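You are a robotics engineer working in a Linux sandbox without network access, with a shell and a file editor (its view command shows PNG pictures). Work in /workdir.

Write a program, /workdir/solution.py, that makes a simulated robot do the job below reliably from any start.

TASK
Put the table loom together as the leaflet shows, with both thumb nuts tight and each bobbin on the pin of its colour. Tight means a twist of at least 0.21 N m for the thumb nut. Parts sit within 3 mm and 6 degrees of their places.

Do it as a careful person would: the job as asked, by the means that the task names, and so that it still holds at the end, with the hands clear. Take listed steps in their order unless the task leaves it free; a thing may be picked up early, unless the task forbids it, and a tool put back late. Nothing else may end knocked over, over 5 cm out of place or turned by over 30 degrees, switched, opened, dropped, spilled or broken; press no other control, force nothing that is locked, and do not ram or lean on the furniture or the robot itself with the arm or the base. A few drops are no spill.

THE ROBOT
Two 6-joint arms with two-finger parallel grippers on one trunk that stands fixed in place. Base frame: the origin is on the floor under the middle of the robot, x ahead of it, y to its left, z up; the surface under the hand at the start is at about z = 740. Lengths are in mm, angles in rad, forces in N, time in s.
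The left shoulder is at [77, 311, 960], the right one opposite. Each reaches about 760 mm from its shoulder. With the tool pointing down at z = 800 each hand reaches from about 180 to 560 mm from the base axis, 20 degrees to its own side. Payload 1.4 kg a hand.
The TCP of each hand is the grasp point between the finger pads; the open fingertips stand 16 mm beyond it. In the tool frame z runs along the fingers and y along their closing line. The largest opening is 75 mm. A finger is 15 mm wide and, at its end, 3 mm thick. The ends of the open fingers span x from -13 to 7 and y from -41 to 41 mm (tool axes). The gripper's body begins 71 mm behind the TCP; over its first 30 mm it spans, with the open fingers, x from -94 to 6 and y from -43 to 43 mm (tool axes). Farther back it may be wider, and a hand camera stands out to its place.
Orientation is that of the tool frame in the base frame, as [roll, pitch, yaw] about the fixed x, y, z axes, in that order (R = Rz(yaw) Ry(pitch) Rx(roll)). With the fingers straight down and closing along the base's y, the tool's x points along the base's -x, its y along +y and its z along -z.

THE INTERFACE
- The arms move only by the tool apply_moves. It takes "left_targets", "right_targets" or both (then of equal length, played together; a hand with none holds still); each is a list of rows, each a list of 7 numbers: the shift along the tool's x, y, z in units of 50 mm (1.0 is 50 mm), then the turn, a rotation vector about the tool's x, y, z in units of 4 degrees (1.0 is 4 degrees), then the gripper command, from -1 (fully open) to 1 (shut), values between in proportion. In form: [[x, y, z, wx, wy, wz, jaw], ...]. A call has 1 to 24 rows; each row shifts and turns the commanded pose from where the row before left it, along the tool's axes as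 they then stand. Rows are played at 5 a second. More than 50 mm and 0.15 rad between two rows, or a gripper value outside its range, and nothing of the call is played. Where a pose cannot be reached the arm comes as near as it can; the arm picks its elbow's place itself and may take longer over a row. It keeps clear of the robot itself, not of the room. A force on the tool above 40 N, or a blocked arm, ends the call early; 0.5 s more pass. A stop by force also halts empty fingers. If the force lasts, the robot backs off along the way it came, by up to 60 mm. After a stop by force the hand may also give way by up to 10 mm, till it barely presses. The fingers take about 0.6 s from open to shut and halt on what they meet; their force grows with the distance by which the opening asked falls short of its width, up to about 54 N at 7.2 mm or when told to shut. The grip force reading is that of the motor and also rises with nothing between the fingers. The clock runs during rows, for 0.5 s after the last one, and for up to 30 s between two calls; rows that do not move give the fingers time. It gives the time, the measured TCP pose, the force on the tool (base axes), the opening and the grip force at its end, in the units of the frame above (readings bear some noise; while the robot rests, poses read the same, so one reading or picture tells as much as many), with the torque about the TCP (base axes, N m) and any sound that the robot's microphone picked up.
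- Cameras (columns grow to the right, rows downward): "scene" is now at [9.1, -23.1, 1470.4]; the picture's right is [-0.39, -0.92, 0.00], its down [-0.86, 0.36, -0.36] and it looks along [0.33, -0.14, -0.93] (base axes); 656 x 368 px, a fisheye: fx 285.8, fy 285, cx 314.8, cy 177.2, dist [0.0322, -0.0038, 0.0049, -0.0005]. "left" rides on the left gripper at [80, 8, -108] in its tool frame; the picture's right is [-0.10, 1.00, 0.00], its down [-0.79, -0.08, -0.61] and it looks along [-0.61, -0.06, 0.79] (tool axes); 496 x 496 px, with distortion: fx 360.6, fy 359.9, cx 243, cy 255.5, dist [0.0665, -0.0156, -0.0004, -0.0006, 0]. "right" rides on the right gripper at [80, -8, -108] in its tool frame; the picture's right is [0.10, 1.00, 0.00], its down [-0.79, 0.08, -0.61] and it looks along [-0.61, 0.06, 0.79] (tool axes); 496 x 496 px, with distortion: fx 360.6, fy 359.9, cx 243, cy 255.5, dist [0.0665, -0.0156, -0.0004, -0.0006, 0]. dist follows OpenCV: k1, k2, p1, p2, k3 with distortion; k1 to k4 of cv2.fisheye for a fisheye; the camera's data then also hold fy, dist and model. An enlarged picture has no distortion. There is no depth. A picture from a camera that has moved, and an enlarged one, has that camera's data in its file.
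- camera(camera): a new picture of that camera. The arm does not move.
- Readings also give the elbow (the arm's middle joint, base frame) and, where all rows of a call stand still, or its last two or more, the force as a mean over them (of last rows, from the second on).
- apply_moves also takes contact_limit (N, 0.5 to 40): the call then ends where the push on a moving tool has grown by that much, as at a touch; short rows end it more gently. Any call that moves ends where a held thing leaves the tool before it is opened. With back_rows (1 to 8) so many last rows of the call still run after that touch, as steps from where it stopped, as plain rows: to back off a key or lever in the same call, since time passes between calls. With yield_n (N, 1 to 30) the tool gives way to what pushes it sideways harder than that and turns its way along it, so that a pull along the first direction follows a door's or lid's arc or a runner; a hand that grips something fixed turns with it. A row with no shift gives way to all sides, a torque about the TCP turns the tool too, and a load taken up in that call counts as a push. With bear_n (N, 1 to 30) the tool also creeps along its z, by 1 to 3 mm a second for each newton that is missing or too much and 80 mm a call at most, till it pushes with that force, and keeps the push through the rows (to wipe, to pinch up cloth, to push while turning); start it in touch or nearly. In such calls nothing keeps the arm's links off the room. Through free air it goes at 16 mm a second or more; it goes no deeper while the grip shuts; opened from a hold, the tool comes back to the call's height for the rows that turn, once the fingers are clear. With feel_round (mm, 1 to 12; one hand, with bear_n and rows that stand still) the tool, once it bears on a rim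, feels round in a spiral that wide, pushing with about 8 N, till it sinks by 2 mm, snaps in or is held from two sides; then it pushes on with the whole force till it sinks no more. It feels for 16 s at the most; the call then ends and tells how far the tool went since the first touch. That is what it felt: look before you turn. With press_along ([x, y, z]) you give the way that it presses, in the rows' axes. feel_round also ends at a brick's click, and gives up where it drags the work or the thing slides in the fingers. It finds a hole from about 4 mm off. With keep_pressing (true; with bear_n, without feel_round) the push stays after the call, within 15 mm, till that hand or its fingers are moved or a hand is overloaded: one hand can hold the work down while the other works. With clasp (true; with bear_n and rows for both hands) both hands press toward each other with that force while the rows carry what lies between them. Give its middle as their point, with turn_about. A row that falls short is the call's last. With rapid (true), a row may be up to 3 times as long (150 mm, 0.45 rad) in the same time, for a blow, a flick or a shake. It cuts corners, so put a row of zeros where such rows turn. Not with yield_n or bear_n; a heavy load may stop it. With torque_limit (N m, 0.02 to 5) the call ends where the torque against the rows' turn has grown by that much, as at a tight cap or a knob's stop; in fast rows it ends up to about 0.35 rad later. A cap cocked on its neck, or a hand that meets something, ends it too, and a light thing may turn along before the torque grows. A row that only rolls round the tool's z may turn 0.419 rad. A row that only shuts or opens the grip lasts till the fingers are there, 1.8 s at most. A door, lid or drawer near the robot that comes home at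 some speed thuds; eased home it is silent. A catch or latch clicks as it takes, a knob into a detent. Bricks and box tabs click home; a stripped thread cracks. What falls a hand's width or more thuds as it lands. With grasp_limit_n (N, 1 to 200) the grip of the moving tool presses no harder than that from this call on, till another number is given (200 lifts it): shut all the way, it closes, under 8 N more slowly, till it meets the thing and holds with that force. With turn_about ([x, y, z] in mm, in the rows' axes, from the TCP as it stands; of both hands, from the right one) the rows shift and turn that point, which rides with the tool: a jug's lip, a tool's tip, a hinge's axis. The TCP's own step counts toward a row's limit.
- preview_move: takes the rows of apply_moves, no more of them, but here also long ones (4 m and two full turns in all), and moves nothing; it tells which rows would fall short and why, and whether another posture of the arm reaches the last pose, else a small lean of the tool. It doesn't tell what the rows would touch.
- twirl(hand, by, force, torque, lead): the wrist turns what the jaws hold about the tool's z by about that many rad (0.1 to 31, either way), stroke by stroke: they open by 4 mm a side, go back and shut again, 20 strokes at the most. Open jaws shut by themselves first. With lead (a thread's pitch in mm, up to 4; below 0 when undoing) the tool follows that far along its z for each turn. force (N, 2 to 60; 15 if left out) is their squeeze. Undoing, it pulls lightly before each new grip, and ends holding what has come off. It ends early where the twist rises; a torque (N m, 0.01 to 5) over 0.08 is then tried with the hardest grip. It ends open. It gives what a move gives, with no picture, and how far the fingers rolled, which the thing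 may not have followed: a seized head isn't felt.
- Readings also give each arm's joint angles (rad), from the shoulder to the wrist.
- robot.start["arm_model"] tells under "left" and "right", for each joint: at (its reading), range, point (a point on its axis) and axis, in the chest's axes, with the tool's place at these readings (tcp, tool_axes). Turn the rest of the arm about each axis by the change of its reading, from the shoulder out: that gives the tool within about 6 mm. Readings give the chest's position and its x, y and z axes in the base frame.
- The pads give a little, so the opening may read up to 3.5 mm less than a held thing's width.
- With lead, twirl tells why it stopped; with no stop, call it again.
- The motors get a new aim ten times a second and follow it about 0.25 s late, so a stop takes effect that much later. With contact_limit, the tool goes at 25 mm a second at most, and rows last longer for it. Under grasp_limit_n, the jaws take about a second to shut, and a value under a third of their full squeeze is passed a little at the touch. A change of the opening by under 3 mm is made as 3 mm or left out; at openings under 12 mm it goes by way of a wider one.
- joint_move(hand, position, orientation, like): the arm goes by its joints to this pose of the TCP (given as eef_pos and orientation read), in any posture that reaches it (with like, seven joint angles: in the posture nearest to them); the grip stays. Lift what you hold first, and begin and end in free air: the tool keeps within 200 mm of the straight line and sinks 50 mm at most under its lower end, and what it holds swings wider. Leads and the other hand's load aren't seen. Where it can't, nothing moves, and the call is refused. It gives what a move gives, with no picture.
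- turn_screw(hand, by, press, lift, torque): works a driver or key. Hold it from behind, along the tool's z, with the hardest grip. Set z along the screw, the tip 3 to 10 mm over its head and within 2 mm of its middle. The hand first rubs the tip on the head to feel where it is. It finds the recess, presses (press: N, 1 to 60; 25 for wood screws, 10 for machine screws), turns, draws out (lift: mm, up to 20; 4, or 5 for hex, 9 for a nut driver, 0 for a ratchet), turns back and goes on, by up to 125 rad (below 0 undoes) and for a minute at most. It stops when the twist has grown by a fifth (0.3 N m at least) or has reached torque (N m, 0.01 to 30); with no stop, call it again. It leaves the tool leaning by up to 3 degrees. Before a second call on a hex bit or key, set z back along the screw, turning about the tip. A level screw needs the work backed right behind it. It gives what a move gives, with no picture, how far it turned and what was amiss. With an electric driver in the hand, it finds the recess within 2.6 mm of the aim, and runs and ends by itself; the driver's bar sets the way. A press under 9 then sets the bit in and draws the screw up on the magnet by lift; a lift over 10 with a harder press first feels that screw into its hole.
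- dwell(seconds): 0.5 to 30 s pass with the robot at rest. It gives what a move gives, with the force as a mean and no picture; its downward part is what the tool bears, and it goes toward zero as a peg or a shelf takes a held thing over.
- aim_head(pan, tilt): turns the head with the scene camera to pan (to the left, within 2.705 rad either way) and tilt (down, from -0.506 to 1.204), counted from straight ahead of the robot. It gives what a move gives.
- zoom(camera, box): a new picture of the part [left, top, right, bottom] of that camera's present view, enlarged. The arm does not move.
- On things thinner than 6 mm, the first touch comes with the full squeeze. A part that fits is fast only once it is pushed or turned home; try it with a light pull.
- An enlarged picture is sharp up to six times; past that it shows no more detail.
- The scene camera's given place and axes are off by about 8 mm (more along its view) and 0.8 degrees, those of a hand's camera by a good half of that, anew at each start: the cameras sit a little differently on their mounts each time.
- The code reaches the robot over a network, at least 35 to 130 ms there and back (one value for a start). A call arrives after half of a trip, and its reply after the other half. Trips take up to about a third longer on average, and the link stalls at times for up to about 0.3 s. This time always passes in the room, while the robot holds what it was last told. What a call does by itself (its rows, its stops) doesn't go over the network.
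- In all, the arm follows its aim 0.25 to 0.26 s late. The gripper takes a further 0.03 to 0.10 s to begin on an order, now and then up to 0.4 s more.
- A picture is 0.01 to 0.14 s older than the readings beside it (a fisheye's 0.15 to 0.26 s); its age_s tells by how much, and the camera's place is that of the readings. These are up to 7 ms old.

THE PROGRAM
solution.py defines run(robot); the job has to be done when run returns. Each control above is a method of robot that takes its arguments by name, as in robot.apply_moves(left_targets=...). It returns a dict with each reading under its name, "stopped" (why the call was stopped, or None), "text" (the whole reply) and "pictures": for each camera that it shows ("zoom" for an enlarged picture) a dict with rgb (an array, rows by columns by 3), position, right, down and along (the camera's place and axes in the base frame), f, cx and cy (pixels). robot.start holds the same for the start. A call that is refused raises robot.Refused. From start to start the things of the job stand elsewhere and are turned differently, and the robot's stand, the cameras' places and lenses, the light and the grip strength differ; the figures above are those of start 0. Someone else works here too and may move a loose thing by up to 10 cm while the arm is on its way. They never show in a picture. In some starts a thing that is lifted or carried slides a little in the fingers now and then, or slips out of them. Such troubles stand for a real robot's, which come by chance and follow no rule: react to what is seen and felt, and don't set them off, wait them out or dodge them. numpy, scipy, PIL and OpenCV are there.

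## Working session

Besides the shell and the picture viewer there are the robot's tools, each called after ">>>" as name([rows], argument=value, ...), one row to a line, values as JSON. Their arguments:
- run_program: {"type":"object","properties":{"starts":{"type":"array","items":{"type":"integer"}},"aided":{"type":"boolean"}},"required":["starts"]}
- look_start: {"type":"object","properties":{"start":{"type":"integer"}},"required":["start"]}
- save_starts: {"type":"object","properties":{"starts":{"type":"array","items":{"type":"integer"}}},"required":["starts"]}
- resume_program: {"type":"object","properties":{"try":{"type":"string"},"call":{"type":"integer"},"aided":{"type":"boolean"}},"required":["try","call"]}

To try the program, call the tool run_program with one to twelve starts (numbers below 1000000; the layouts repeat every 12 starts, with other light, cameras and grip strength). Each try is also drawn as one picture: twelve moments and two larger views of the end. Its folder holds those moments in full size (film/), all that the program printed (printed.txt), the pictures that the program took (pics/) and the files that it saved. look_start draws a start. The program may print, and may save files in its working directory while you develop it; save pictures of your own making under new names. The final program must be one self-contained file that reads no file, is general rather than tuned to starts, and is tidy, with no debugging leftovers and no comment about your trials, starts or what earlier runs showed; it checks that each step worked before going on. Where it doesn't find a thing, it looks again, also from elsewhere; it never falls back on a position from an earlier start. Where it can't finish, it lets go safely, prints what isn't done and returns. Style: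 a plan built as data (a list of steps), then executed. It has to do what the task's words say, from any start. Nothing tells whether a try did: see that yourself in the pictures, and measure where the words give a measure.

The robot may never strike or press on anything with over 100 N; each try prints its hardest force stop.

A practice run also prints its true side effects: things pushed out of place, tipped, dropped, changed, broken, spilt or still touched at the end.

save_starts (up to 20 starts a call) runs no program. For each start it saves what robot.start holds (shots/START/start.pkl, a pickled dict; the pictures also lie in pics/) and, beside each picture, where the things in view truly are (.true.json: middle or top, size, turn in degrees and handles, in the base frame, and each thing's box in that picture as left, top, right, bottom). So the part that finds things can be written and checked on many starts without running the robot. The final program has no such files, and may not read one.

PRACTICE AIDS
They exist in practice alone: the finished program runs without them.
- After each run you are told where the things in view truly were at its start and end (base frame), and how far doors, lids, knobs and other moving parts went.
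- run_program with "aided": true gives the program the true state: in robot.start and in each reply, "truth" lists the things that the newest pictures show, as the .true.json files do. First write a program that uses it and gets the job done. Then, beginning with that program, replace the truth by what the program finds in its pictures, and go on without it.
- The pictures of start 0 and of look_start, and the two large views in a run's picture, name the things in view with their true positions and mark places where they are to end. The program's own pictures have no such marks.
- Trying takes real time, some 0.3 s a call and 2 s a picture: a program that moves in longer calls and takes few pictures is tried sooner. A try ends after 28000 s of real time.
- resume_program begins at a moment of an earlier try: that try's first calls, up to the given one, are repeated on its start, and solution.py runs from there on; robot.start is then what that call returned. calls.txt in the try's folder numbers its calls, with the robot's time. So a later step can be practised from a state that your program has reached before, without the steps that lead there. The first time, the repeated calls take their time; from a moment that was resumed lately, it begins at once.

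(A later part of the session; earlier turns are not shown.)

View /tmp/m.png

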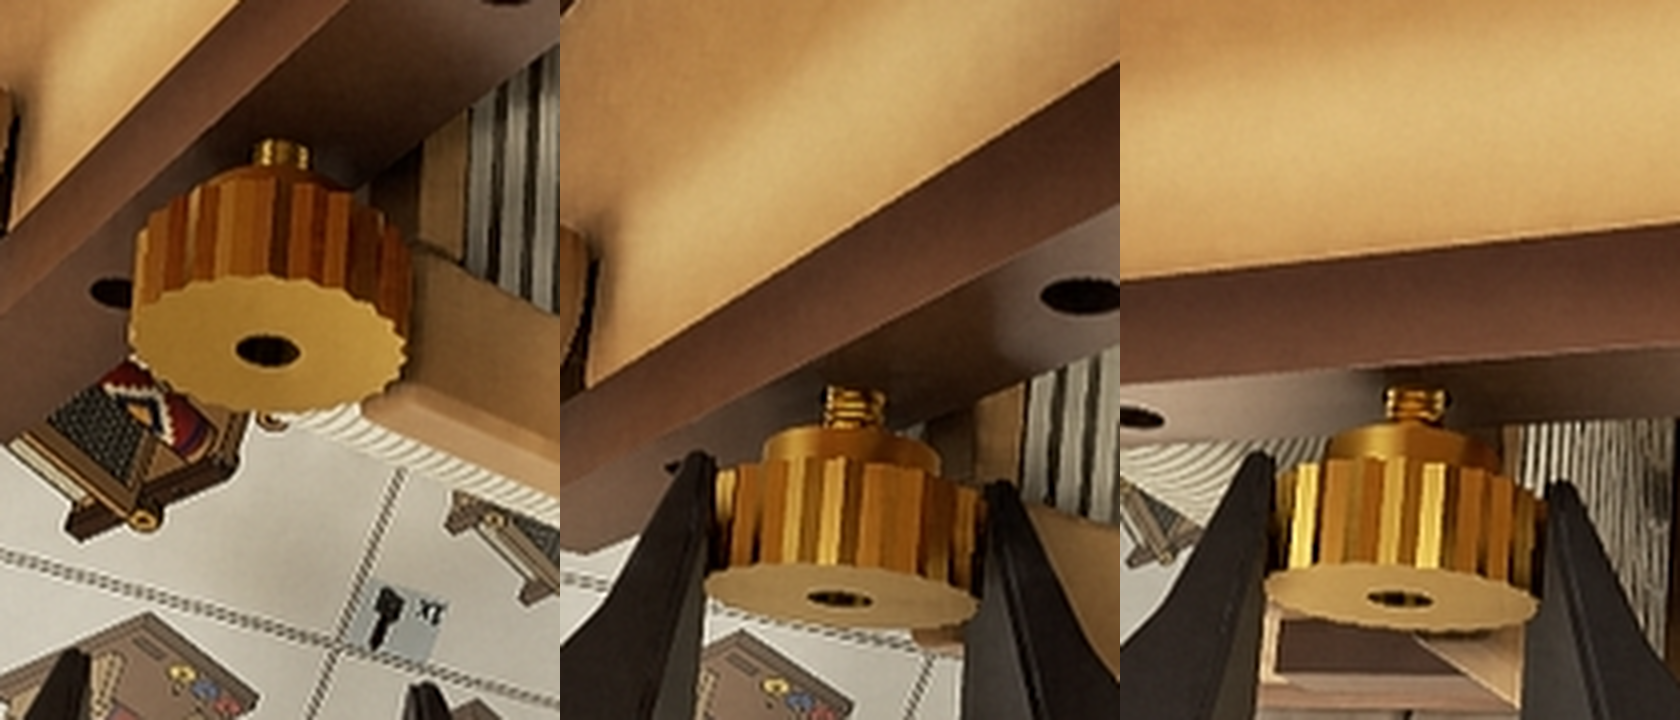

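```bash
cd /workdir; ls; wc -l src/* dev/*.py; cat build.py
```

```text
build.py
dev
pics
runs
shots
solution.py
src
start0
   103 src/10_geom.py
   132 src/20_shape.py
   111 src/25_parts.py
   269 src/30_vision.py
   199 src/40_kinematics.py
    94 src/45_grips.py
   205 src/50_arm.py
    91 src/60_bench.py
   262 src/70_builder.py
    23 src/90_plan.py
    27 dev/calib1.py
    29 dev/e1.py
    23 dev/e2.py
     6 dev/e3.py
    19 dev/e4.py
    14 dev/e5.py
    34 dev/e6.py
    29 dev/head0.py
   105 dev/hooks.py
    40 dev/kin.py
    30 dev/lib.py
    12 dev/mont.py
    36 dev/offline.py
    34 dev/shapefit.py
    12 dev/sub.py
  1939 total
"""python3 build.py [final | dev [experiment file]]"""
import glob, sys
text = ''.join(open(f).read() for f in sorted(glob.glob('/workdir/src/*.py')))
if sys.argv[1] == 'final':
    text = ''.join(l for l in text.splitlines(True) if not l.rstrip().endswith('#DEV'))
else:
    text += open('/workdir/dev/hooks.py').read() + ''.join(open(f).read() for f in sys.argv[2:])
compile(text, 'solution.py', 'exec')
open('/workdir/solution.py', 'w').write(text)
```

```bash
cd /workdir; cat src/00* src/10_geom* src/20_shape* src/25_parts* 2>/dev/null
```

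```text
import itertools

import cv2
import numpy as np
from scipy.spatial import ConvexHull
from scipy.spatial.transform import Rotation

# ---------------------------------------------------------------------------
# Rigid motions (mm and rad)
# ---------------------------------------------------------------------------

DEG = np.pi / 180
EX, EY, EZ = np.eye(3)


def unit(v):
    v = np.asarray(v, float)
    return v / np.maximum(np.linalg.norm(v, axis=-1, keepdims=True), 1e-12)


def skew(v):
    return np.array([[0, -v[2], v[1]], [v[2], 0, -v[0]], [-v[1], v[0], 0.0]])


def rot(w):
    """The matrix of a rotation vector."""
    angle = np.linalg.norm(w)
    if angle < 1e-12:
        return np.eye(3)
    k = skew(np.asarray(w) / angle)
    return np.eye(3) + np.sin(angle) * k + (1 - np.cos(angle)) * k @ k


def rotvec(r):
    """The rotation vector of a matrix."""
    v = np.array([r[2, 1] - r[1, 2], r[0, 2] - r[2, 0], r[1, 0] - r[0, 1]]) / 2
    sin, cos = np.linalg.norm(v), (np.trace(r) - 1) / 2
    if cos < -0.9:
        return Rotation.from_matrix(r).as_rotvec()
    return v * (np.arctan2(sin, cos) / sin) if sin > 1e-12 else v


def pose(p=(0, 0, 0), r=None):
    m = np.eye(4)
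    m[:3, 3] = p
    if r is not None:
        m[:3, :3] = r
    return m


def flat(x, y, z, yaw=0.0):
    """An upright pose."""
    return pose((x, y, z), rot(EZ * yaw))


def inv(m):
    return pose(-m[:3, :3].T @ m[:3, 3], m[:3, :3].T)


def apply(m, points):
    return np.asarray(points, float) @ m[:3, :3].T + m[:3, 3]


def nudge(m, step):
    """A pose shifted by step[:3] and turned by step[3:] about its own origin, in its parent's axes."""
    return pose(m[:3, 3] + step[:3], rot(step[3:]) @ m[:3, :3])


def gap(a, b):
    """The step that nudges pose a to pose b."""
    return np.r_[b[:3, 3] - a[:3, 3], rotvec(b[:3, :3] @ a[:3, :3].T)]


def shifted(m, shift):
    return pose(m[:3, 3] + shift, m[:3, :3])


def raised(m, height):
    return shifted(m, EZ * height)


def turned(m, centre, w):
    """A pose turned by the rotation vector w about a point."""
    r = rot(w)
    return pose(centre + r @ (m[:3, 3] - centre), r @ m[:3, :3])


def heading(m):
    return np.arctan2(m[1, 0], m[0, 0])


def lean_of(m):
    """The angle between a pose's z axis and the vertical."""
    return np.arccos(np.clip(m[2, 2], -1, 1))


def wrap(angle, period=2 * np.pi):
    return (angle + period / 2) % period - period / 2


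def spread(shift, turn):
    """A pose covariance from standard deviations in mm and degrees."""
    return np.diag(np.r_[np.ones(3) * shift, np.ones(3) * np.asarray(turn) * DEG] ** 2)


# ---------------------------------------------------------------------------
# Shapes: edges to look for in pictures, and convex solids that hide and collide
# ---------------------------------------------------------------------------

class Shape:
    SPACING = 1.0

    def __init__(self):
        self.edges = []     # rows of: point, tangent, two face normals, way to the darker side, weight, rounding
        self.tubes = []     # rows of: point on the axis, axis, radius, slope, weight
        self.solids = []    # rows of planes: normal, offset
        self.corners = []

    def line(self, a, b, n1, n2=None, dark=(0, 0, 0), weight=1.0, trim=1.0, rounding=0.0):
        a, b = np.array(a, float), np.array(b, float)
        length = np.linalg.norm(b - a)
        along = (b - a) / length
        trim = min(trim, length / 3)
        for s in np.linspace(trim, length - trim, max(1, round((length - 2 * trim) / self.SPACING) + 1)):
            self.edges.append([*(a + s * along), *along, *n1, *(n1 if n2 is None else n2), *dark, weight, rounding])

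    def ring(self, centre, axis, radius, n1, n2=None, dark=0, weight=1.0):
        """A circle; its face normals are given as (outward, along the axis), its darker side as outward."""
        u = unit(np.cross(axis, EX if abs(axis[0]) < 0.9 else EY))
        v = np.cross(axis, u)
        n2 = n1 if n2 is None else n2
        for a in np.linspace(0, 2 * np.pi, round(2 * np.pi * radius / self.SPACING), endpoint=False):
            out = u * np.cos(a) + v * np.sin(a)
            self.edges.append([*(centre + radius * out), *np.cross(axis, out), *(n1[0] * out + n1[1] * axis),
                               *(n2[0] * out + n2[1] * axis), *(dark * out), weight, 0])

    def solid(self, points):
        points = np.array(points, float)
        planes = ConvexHull(points).equations
        planes = planes[np.unique(planes.round(4), axis=0, return_index=True)[1]]
        self.solids.append(planes)
        self.corners.extend(points)

    def block(self, xs, ys, zs):
        self.solid(list(itertools.product(xs, ys, zs)))

    def prism(self, outline, half, skip=(), rounding=0.9):
        """The edges of an anticlockwise outline in (x, z), drawn out from y = -half to half."""
        points = np.array([(x, 0, z) for x, z in outline], float)
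        normals = unit(np.cross(np.roll(points, -1, 0) - points, -EY))
        for i, (a, b) in enumerate(zip(points, np.roll(points, -1, 0))):
            if i not in skip:
                for side in (-1, 1):
                    self.line(a + side * half * EY, b + side * half * EY, normals[i], side * EY, rounding=rounding)
            if i not in skip and (i - 1) % len(points) not in skip:
                outer = normals[i - 1] @ (b - a) < 0
                self.line(a - half * EY, a + half * EY, normals[i - 1], normals[i], rounding=rounding * outer)

    def pocket(self, x, y, z, half_x, half_y):
        """The rim of a dark rectangular hole in a top face."""
        for side in (-1, 1):
            self.line((x - half_x, y + side * half_y, z), (x + half_x, y + side * half_y, z), EZ, dark=-side * EY)
            self.line((x + side * half_x, y - half_y, z), (x + side * half_x, y + half_y, z), EZ, dark=-side * EX)

    def lathe(self, origin, axis, profile, rings=(), bare=(), weight=1.0):
        """A turned part from (height, radius) pairs; rings names the corners that show as edges."""
        origin = np.array(origin, float)
        points = np.array([(profile[0][0], 0), *profile, (profile[-1][0], 0)], float)
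        steps = np.diff(points, axis=0)
        normals = unit(steps * (1, -1))
        for i in rings:
            self.ring(origin + profile[i][0] * axis, axis, profile[i][1], normals[i], normals[i + 1], weight=weight)
        u = unit(np.cross(axis, EX if abs(axis[0]) < 0.9 else EY))
        round_ = [rot(axis * a) @ u for a in np.arange(12) * np.pi / 6]
        for i, ((h0, r0), (h1, r1)) in enumerate(zip(profile, profile[1:])):
            if h1 - h0 < 0.5:
                continue
            self.solid([origin + h * axis + r * out for h, r in ((h0, r0), (h1, r1)) for out in round_])
            slope = (r1 - r0) / (h1 - h0)
            for h in np.arange(h0 + 0.7, h1 - 0.6, self.SPACING) if i not in bare else ():
                self.tubes.append([*(origin + h * axis), *axis, r0 + slope * (h - h0), slope, weight])

    def finish(self):
        self.edges = np.array(self.edges, float).reshape(-1, 17)
        self.tubes = np.array(self.tubes, float).reshape(-1, 9)
        most = max(len(s) for s in self.solids)
        self.solids = np.array([np.vstack([s, np.repeat(s[:1], most - len(s), 0)]) for s in self.solids])
        self.corners = np.array(self.corners)
        self.low, self.high = self.corners.min(0), self.corners.max(0)
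        self.middle = (self.low + self.high) / 2
        self.radius = np.linalg.norm(self.corners - self.middle, axis=1).max()
        return self

    def outline(self, eye):
        """Points, tangents, darker sides and weights of the edges that face an eye."""
        points, tangents, first, second, dark, weight, rounding = np.split(self.edges, [3, 6, 9, 12, 15, 16], axis=1)
        sight = unit(eye - points)
        facing = np.array([(sight * first).sum(1), (sight * second).sum(1)])
        rim = unit(np.cross(tangents, sight))
        rim *= np.sign((rim * (first + second)).sum(1, keepdims=True))
        out = np.where(facing.min(0)[:, None] > 0.1, unit(first + second), rim)
        found = [np.hstack([points + rounding * (out - first - second), tangents, dark, weight])[facing.max(0) > 0.06]]
        if len(self.tubes):
            centre, axis, radius, slope, weight = np.split(self.tubes, [3, 6, 7, 8], axis=1)
            height = ((eye - centre) * axis).sum(1, keepdims=True)
            across = eye - centre - height * axis
            cos = (radius + slope * height) / np.maximum(np.linalg.norm(across, axis=1, keepdims=True), 1e-6)
            sin = np.sqrt(np.maximum(1 - cos ** 2, 0))
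            for side in (-1, 1):
                out = cos * unit(across) + side * sin * np.cross(axis, unit(across))
                rows = np.hstack([centre + radius * out, unit(axis + slope * out), 0 * out, weight])
                found.append(rows[np.abs(cos[:, 0]) < 0.9])
        return np.split(np.vstack(found), [3, 6, 9], axis=1)

    def hides(self, eye, points, grow):
        """Which points are hidden from an eye by the solids, grown by a margin."""
        rays = points - eye
        length = np.linalg.norm(rays, axis=1)
        nearest = np.clip(rays @ (self.middle - eye) / length ** 2, 0, 1)
        near = np.linalg.norm(eye + nearest[:, None] * rays - self.middle, axis=1) < self.radius + max(grow, 0)
        hidden = np.zeros(len(points), bool)
        if near.any():
            normals = self.solids[..., :3]
            start = (normals @ eye + self.solids[..., 3] - grow)[..., None]
            rate = normals @ rays[near].T
            rate[np.abs(rate) < 1e-9] = 1e-9
            cross = -start / rate
            enter = np.where(rate < 0, cross, 0).max(1).clip(0)
            leave = np.where(rate > 0, cross, 1).min(1).clip(max=1)
            hidden[near] = (enter < leave).any(0)
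        return hidden

    def distance(self, points):
        """A lower bound of each point's distance from the solids; below zero inside."""
        return (self.solids[..., :3] @ points.T + self.solids[..., 3:]).max(1).min(0)


# The loom's measures. Each part's origin is the middle of its underside, a roller's its centre.
TABLE_Z = 740.0
TRAY_FLOOR = 3.6
BOARD_TOP = 22.0
FRAME_X, SIDE_Y = 25.0, 75.0
TENON = 14.0
SIDE_TOP, STUD_TOP = 84.0, 106.0
NOTCH_X, NOTCH_DEPTH, AXLE = 60.0, 19.0, 6.0
PIN_X, PIN_YS, PIN_TOP = -100.0, (78.0, 36.0, -6.0), 52.0
COMB_Y = -64.0


def board_shape():
    s = Shape()
    s.prism([(-125, 0), (125, 0), (125, BOARD_TOP), (-125, BOARD_TOP)], 100, skip=(0,))
    for side in (-1, 1):
        s.line((side * 125, -100, 0), (side * 125, 100, 0), side * EX, weight=0.3)
        s.line((-125, side * 100, 0), (125, side * 100, 0), side * EY, weight=0.3)
        for end in (-1, 1):
            s.pocket(FRAME_X + end * 50, side * SIDE_Y, BOARD_TOP, 15.4, 8.3)
    s.block((-125, 125), (-100, 100), (0, BOARD_TOP))
    s.pocket(FRAME_X, 0, BOARD_TOP, 5.3, 60.3)
    s.pocket(PIN_X, COMB_Y, BOARD_TOP, 6.3, 22.4)
    for y in PIN_YS:
        s.ring(np.array([PIN_X, y, BOARD_TOP + 0.2]), EZ, 18, (0, 1))
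        s.lathe((PIN_X, y, 0), EZ, [(BOARD_TOP, 3), (PIN_TOP - 1.5, 3), (PIN_TOP, 1.5)], bare=(1,), weight=0.6)
    return s.finish()


def side_shape():
    s = Shape()
    floor = SIDE_TOP - NOTCH_DEPTH
    half = [(35, TENON), (35, 0), (65, 0), (65, TENON), (85, TENON), (85, SIDE_TOP), (68.2, SIDE_TOP), (68.2, floor),
            (51.8, floor), (51.8, SIDE_TOP)]
    s.prism(half + [(-x, z) for x, z in half[::-1]], 8)
    s.block((-85, 85), (-8, 8), (TENON, floor))
    s.block((-51.8, 51.8), (-8, 8), (TENON, SIDE_TOP))
    s.lathe((0, 0, 0), EZ, [(SIDE_TOP, 3), (STUD_TOP - 1.5, 3), (STUD_TOP, 1.5)], bare=(1,), weight=0.6)
    for end in (-1, 1):
        s.block((end * 68.2, end * 85), (-8, 8), (TENON, SIDE_TOP))
        s.block((end * 35, end * 65), (-8, 8), (0, TENON + 1))
        s.lathe((end * 34, 0, 0), EZ, [(SIDE_TOP, 3), (SIDE_TOP + 7, 3), (SIDE_TOP + 8, 2)], rings=(0,), bare=(1,))
    return s.finish()


def rail_shape():
    s = Shape()
    s.prism([(-85, 0), (85, 0), (85, 12), (-85, 12)], 9)
    s.block((-85, 85), (-9, 9), (0, 12))
    for x in (-34, 0, 34):
        s.ring(np.array([x, 0, 12.0]), EZ, 3.3, (0, 1), dark=-1)
    return s.finish()


def heddle_shape():
    s = Shape()
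    s.prism([(-60, 0), (60, 0), (60, 118), (-60, 118)], 5)
    s.block((-60, 60), (-5, 5), (0, 118))
    window = [(-51, 26.3), (51, 26.3), (51, 100.3), (-51, 100.3)]
    for side, (a, b) in itertools.product((-1, 1), zip(window, np.roll(window, 1, 0))):
        s.line((a[0], side * 5, a[1]), (b[0], side * 5, b[1]), side * EY, weight=0.3)
    return s.finish()


def roller_shape():
    s = Shape()
    half = [(64, 16.3), (64, AXLE), (86, AXLE), (86, 11.7), (96, 11.7), (99, 9)]
    s.lathe((0, 0, 0), EX, [(-h, r) for h, r in half[::-1]] + half, rings=(0, 2, 3, 4, 5, 6, 7, 8, 9, 11))
    for end in (-1, 1):
        s.ring(EX * end * 55, EX, 16.3, (1, 0))
    return s.finish()


def bobbin_shape():
    s = Shape()
    s.lathe((0, 0, 0), EZ, [(0, 14.1), (4.2, 14.1), (4.2, 13.5), (41, 13.5), (41, 14.1), (45, 14.1)], rings=(0, 4, 5))
    s.ring(EZ * 45, EZ, 4.5, (0, 1), dark=-1, weight=0.5)
    return s.finish()


def nut_shape():
    s = Shape()
    s.lathe((0, 0, 0), EZ, [(0, 8), (4, 8), (4, 14.2), (15, 14.2)], rings=(2, 3), bare=(0,))
    s.ring(EZ * 15, EZ, 3.0, (0, 1), dark=-1)
    return s.finish()


def comb_shape():
    s = Shape()
    s.prism([(-22, 0), (22, 0), (22, 36), (-22, 36)], 6)
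    s.block((-22, 22), (-6, 6), (0, 36))
    s.lathe((0, 0, 0), EZ, [(36, 6), (52, 8.8), (84, 9.9), (92, 6.1)], rings=(3,))
    return s.finish()


def tray_shape():
    s = Shape()
    for side in (-1, 1):
        s.line((side * 125, -115, 12), (side * 125, 115, 12), EZ, weight=0.2)
        s.line((-110, side * 130, 12), (110, side * 130, 12), EZ, weight=0.2)
        s.block((side * 120, side * 125), (-130, 130), (0, 14))
        s.block((-125, 125), (side * 125, side * 130), (0, 14))
    s.block((-125, 125), (-130, 130), (0, TRAY_FLOOR))
    return s.finish()


SHAPES = {'board': board_shape(), 'side': side_shape(), 'rail': rail_shape(), 'heddle': heddle_shape(),
          'roller': roller_shape(), 'bobbin': bobbin_shape(), 'nut': nut_shape(), 'comb': comb_shape(),
          'tray': tray_shape()}
```

```bash
cd /workdir; cat src/30_vision*
```

```text
# ---------------------------------------------------------------------------
# Vision: fit the shapes' edges to the edges in pictures
# ---------------------------------------------------------------------------

class Node:
    """A frame in the world's tree: a thing, a hand or a camera."""

    def __init__(self, name, local, shape=None, parent=None, cov=None, margin=0.0):
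        self.name, self.local, self.shape, self.parent, self.cov = name, local, shape, parent, cov
        self.margin, self.anchor = margin, local

    @property
    def world(self):
        return self.local if self.parent is None else self.parent.world @ self.local

    @property
    def at(self):
        return self.world[:3, 3]

    def rides_on(self, other):
        return self is other or (self.parent is not None and self.parent.rides_on(other))

    def attach(self, parent):
        world = self.world
        self.parent = parent
        self.anchor = self.local = world if parent is None else inv(parent.world) @ world


class Picture:
    """An enlarged picture (it has no distortion) and the node of the camera that took it."""
    BINS = 8

    def __init__(self, data, camera):
        self.camera = camera
        self.rgb = np.asarray(data['rgb'])
        self.f, self.centre = data['f'], np.array([data['cx'], data['cy']])
        self.size = np.array(self.rgb.shape[1::-1])
        self.tone = cv2.GaussianBlur(np.log(self.rgb.astype(np.float32) + 40), (0, 0), 0.7)
        self.maps = {}

    def project(self, points):
        """Pixels and camera coordinates of points in the world."""
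        c = apply(inv(self.camera.world), points)
        return self.centre + self.f * c[..., :2] / np.maximum(c[..., 2:], 1e-3), c

    def rays(self, pixels):
        flat_ = (np.asarray(pixels, float) - self.centre) / self.f
        return unit(np.concatenate([flat_, np.ones_like(flat_[..., :1])], -1)) @ self.camera.world[:3, :3].T

    def inside(self, pixels, border=2):
        return ((pixels > border) & (pixels < self.size - 1 - border)).all(-1)

    def shows(self, node):
        c = apply(inv(self.camera.world), apply(node.world, node.shape.middle))
        edge = np.abs(self.centre + self.f * c[:2] / max(c[2], 1) - self.size / 2) - self.size / 2
        return c[2] > -node.shape.radius and (edge * max(c[2], 1) / self.f).max() < 1.3 * node.shape.radius

    def sample(self, image, pixels):
        grid = pixels.astype(np.float32).reshape(len(pixels), -1, 2)
        return cv2.remap(image, grid, None, cv2.INTER_LINEAR, borderMode=cv2.BORDER_REPLICATE).reshape(
            *pixels.shape[:-1], -1)

    def nearness(self, width):
        """For each direction of an edge, how near each pixel is to such an edge."""
        if 'distance' not in self.maps:
            smooth = cv2.GaussianBlur(self.tone, (0, 0), 0.8)
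            gx, gy = (cv2.Sobel(smooth, cv2.CV_32F, *d) / 8 for d in ((1, 0), (0, 1)))
            floor = max(0.012, 2.5 * np.median(np.hypot(gx, gy).max(2)))
            angle = np.arctan2(2 * (gx * gy).sum(2), (gx * gx - gy * gy).sum(2)) / 2
            ridge = cv2.Canny((gx * 8000).astype(np.int16), (gy * 8000).astype(np.int16),
                              8000 * floor, 16000 * floor, L2gradient=True) > 0
            self.maps['distance'] = np.array([
                cv2.distanceTransform(np.uint8(~(ridge & (np.abs(wrap(angle - a, np.pi)) < 0.33))), cv2.DIST_L2, 3)
                for a in np.arange(self.BINS) * np.pi / self.BINS])
        if width not in self.maps:
            near = np.exp(-0.5 * (np.minimum(self.maps['distance'], 99) / width) ** 2)
            self.maps[width] = near - 0.6 * np.array([cv2.blur(n, (int(20 + 6 * width),) * 2) for n in near])
        return self.maps[width]


class Probes:
    """The visible edge points of one thing in one picture."""
    PIXEL_NOISE, SHAPE_NOISE = 0.9, 0.6

    def __init__(self, picture, node, blockers, pitch=5.0):
        self.picture, self.node = picture, node
        eye, world = picture.camera.at, node.world
        points, tangents, dark, weight = node.shape.outline(apply(inv(world), eye))
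        there = apply(world, points)
        pixels, c = picture.project(there)
        ahead = picture.project(apply(world, points + tangents * Shape.SPACING))[0] - pixels
        length = np.linalg.norm(ahead, axis=1)
        keep = picture.inside(pixels, 4) & (c[:, 2] > 20) & (length * c[:, 2] > 0.12 * picture.f * Shape.SPACING)
        run = np.cumsum(np.minimum(length * keep, pitch)) // pitch
        keep &= np.diff(run, prepend=-1) > 0
        for other in blockers:
            if keep.any() and other is not node:
                back = inv(other.world)
                keep[keep] = ~other.shape.hides(apply(back, eye), apply(back, there[keep]), other.margin - 0.3)
        if keep.any():
            keep[keep] = ~node.shape.hides(apply(inv(world), eye), points[keep], -0.3)
        self.points, self.weight = points[keep], weight[keep, 0]
        self.noise = np.hypot(self.PIXEL_NOISE, self.SHAPE_NOISE * picture.f / c[keep, 2])
        self.along = unit(ahead[keep])
        self.normal = self.along[:, ::-1] * (-1, 1)
        darker = picture.project(apply(world, points[keep] + dark[keep] * 0.1))[0] - pixels[keep]
        self.sign = -np.sign(np.round((darker * self.normal).sum(1), 6))
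        self.peaks = self.strength = self.miss = None

    def __len__(self):
        return len(self.points)

    def pixels(self):
        return self.picture.project(apply(self.node.world, self.points))[0]

    def slopes(self, free):
        """The points' pixels, and how they move with a nudge of each free node."""
        there = apply(self.node.world, self.points)
        pixels, c = self.picture.project(there)
        axes = self.picture.camera.world[:3, :3].T
        by_point = (axes[:2] - (c[:, :2] / c[:, 2:])[:, :, None] * axes[2]) * (self.picture.f / c[:, 2])[:, None, None]
        slopes = np.zeros((len(c), 2, 6 * len(free)))
        for i, node in enumerate(free):
            share = int(self.node.rides_on(node)) - int(self.picture.camera.rides_on(node))
            if share:
                frame = np.eye(3) if node.parent is None else node.parent.world[:3, :3]
                slopes[..., 6 * i:6 * i + 3] = share * by_point @ frame
                slopes[..., 6 * i + 3:6 * i + 6] = share * np.cross((there - node.at)[:, None], by_point) @ frame
        return pixels, slopes

    def measure(self, reach):
        """Find the picture's edges across each point, within reach pixels."""
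        self.origin = self.pixels()
        steps = np.arange(-reach - 1, reach + 1.01, 0.5)
        grid = (self.origin[:, None, None] + steps[:, None, None] * self.normal[:, None, None]
                + np.arange(-2, 3)[:, None] * self.along[:, None, None])
        strips = self.picture.sample(self.picture.tone, grid)
        change = (strips[:, 2:] - strips[:, :-2]).mean(2)
        size = np.linalg.norm(change, axis=2)
        size[self.sign[:, None] * change.sum(2) < 0] *= 0.1
        left, mid, right = size[:, :-2], size[:, 1:-1], size[:, 2:]
        top = (mid >= left) & (mid > right) & (mid > 0.022) & (mid > 1.8 * np.quantile(size, 0.25, axis=1)[:, None])
        place = steps[2:-2] + 0.25 * (left - right) / np.minimum(left - 2 * mid + right, -1e-9)
        strength = np.where(top, mid, 0)
        order = np.argsort(-strength, axis=1)[:, :4]
        self.peaks = np.take_along_axis(np.where(top, place, 99), order, 1)
        self.strength = np.take_along_axis(strength, order, 1)

    def pull(self, pixels, width):
        """Each point's offset to its likeliest edge, and the trust in it."""
        offset = self.peaks - ((pixels - self.origin) * self.normal).sum(1)[:, None]
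        merit = self.strength / (self.strength + 0.06) / (1 + (offset / width) ** 2) ** 2
        best = merit.argmax(1)[:, None]
        self.miss = np.take_along_axis(offset, best, 1)[:, 0]
        return self.miss, np.take_along_axis(merit, best, 1)[:, 0] * self.weight


class Fit:
    """Moves the free nodes, held by their covariances, till the things' edges lie on those in the pictures."""

    def __init__(self, pictures, things, free, blockers):
        self.pictures, self.things, self.free, self.blockers = pictures, things, free, blockers
        self.prior = [node.local for node in free]
        self.cov = np.zeros((6 * len(free),) * 2)
        for i, node in enumerate(free):
            self.cov[6 * i:6 * i + 6, 6 * i:6 * i + 6] = node.cov
        self.stiffness = np.linalg.inv(self.cov)
        self.probes, self.posterior = [], self.cov
        self.random = np.random.default_rng(0)

    def place(self, locals_):
        for node, local in zip(self.free, locals_):
            node.local = local

    def move(self, step):
        self.place([nudge(node.local, s) for node, s in zip(self.free, step.reshape(-1, 6))])

    def strain(self):
        return np.concatenate([gap(prior, node.local) for prior, node in zip(self.prior, self.free)])

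    def probe(self, pitch=5.0):
        found = (Probes(p, node, self.blockers, pitch) for p in self.pictures for node in self.things)
        self.probes = [p for p in found if len(p)]

    def search(self, count, lead):
        """Draw poses of the leading nodes, narrow in on those near many edges, and return the best few."""
        self.probe(9.0)
        if not self.probes:
            return [np.zeros(len(self.cov))]
        root = np.linalg.cholesky(self.cov)[:, :6 * lead]
        size = root.shape[1]
        thin = max(1, round(sum(map(len, self.probes)) / 260))
        sets = []
        for p in self.probes:
            pixels, slopes = p.slopes(self.free)
            bins = np.round(np.arctan2(p.normal[:, 1], p.normal[:, 0]) / np.pi * Picture.BINS).astype(int)
            sets.append((p.picture, pixels[::thin], slopes[::thin] @ root, bins[::thin] % Picture.BINS,
                         p.weight[::thin] * thin))
        moves = np.vstack([s[2].reshape(-1, size) for s in sets])
        gains, modes = np.linalg.eigh(moves.T @ moves / len(moves))
        gains = np.sqrt(np.maximum(gains, 1e-9))

        def score(draws, width):
            total = -0.7 * (draws ** 2).sum(1)
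            for picture, pixels, slopes, bins, weight in sets:
                at = (slopes.reshape(-1, size) @ draws.T).reshape(len(pixels), 2, -1) + pixels[..., None] + 0.5
                u, v = (at[:, k].astype(np.int32).clip(0, picture.size[k] - 1) for k in (0, 1))
                total += weight @ picture.nearness(width)[bins[:, None], v, u]
            return total

        def distinct(draws, scores, apart, most):
            chosen, open_ = [], np.ones(len(draws), bool)
            seen = draws @ modes * gains
            while open_.any() and len(chosen) < most:
                chosen.append(np.where(open_, scores, -np.inf).argmax())
                open_ &= np.linalg.norm(seen - seen[chosen[-1]], axis=1) > apart
            return draws[chosen]

        widths = [w for w in (12, 8, 5, 3.5, 2.5, 1.7, 1.2) if w < max(gains.max() / 2, 2.6)]
        draws = self.random.normal(size=(4000 if gains.max() > 6 else 1200, size)) * 1.2
        draws[0] = 0
        for width in widths + widths[-1:]:
            kept = distinct(draws, score(draws, width), 0.8 * width, 24)
            jitter = self.random.normal(size=(len(kept), 50, size)) * np.minimum(0.55, 0.55 * width / gains) @ modes.T
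            jitter *= self.random.uniform(0.2, 1.3, (len(kept), 50, 1))
            jitter[:, 0] = 0
            draws = (kept[:, None] + jitter).reshape(-1, size)
        return list(distinct(draws, score(draws, widths[-1]), 2.5, count) @ root.T)

    def refine(self, stages=((7, 2.5), (4, 1.2), (3, 0.7))):
        for reach, width in stages:
            self.probe()
            for p in self.probes:
                p.measure(reach)
            for _ in range(4):
                normal, pull = self.stiffness.copy(), -self.stiffness @ self.strain()
                self.merit = -0.5 * self.strain() @ self.stiffness @ self.strain()
                for p in self.probes:
                    pixels, slopes = p.slopes(self.free)
                    rows = np.einsum('nk,nkj->nj', p.normal, slopes)
                    offset, trust = p.pull(pixels, width)
                    normal += rows.T @ (rows * (trust / p.noise ** 2)[:, None])
                    pull += rows.T @ (offset * trust / p.noise ** 2)
                    self.merit += trust.sum()
                self.move(np.linalg.solve(normal, pull))
        self.posterior = np.linalg.inv(normal)
        return self.merit

    def run(self, count=3, lead=1):
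        tried = []
        for step in self.search(count, lead):
            self.place(self.prior)
            self.move(step)
            tried.append((self.refine(((6, 2.0), (3, 1.0))), [node.local for node in self.free]))
        self.place(max(tried, key=lambda t: t[0])[1])
        self.refine(((4, 1.0), (3, 0.7)))
        return self

    def support(self, *nodes):
        """The share of some things' visible edge points that lie on an edge, and their number."""
        own = [p for p in self.probes if p.node in nodes]
        total = sum(p.weight.sum() for p in own)
        return (sum(p.weight[np.abs(p.miss) < 0.85 * p.noise].sum() for p in own) / total if total else 0.0), total

    def cov_of(self, node):
        i = 6 * self.free.index(node)
        return self.posterior[i:i + 6, i:i + 6]
```

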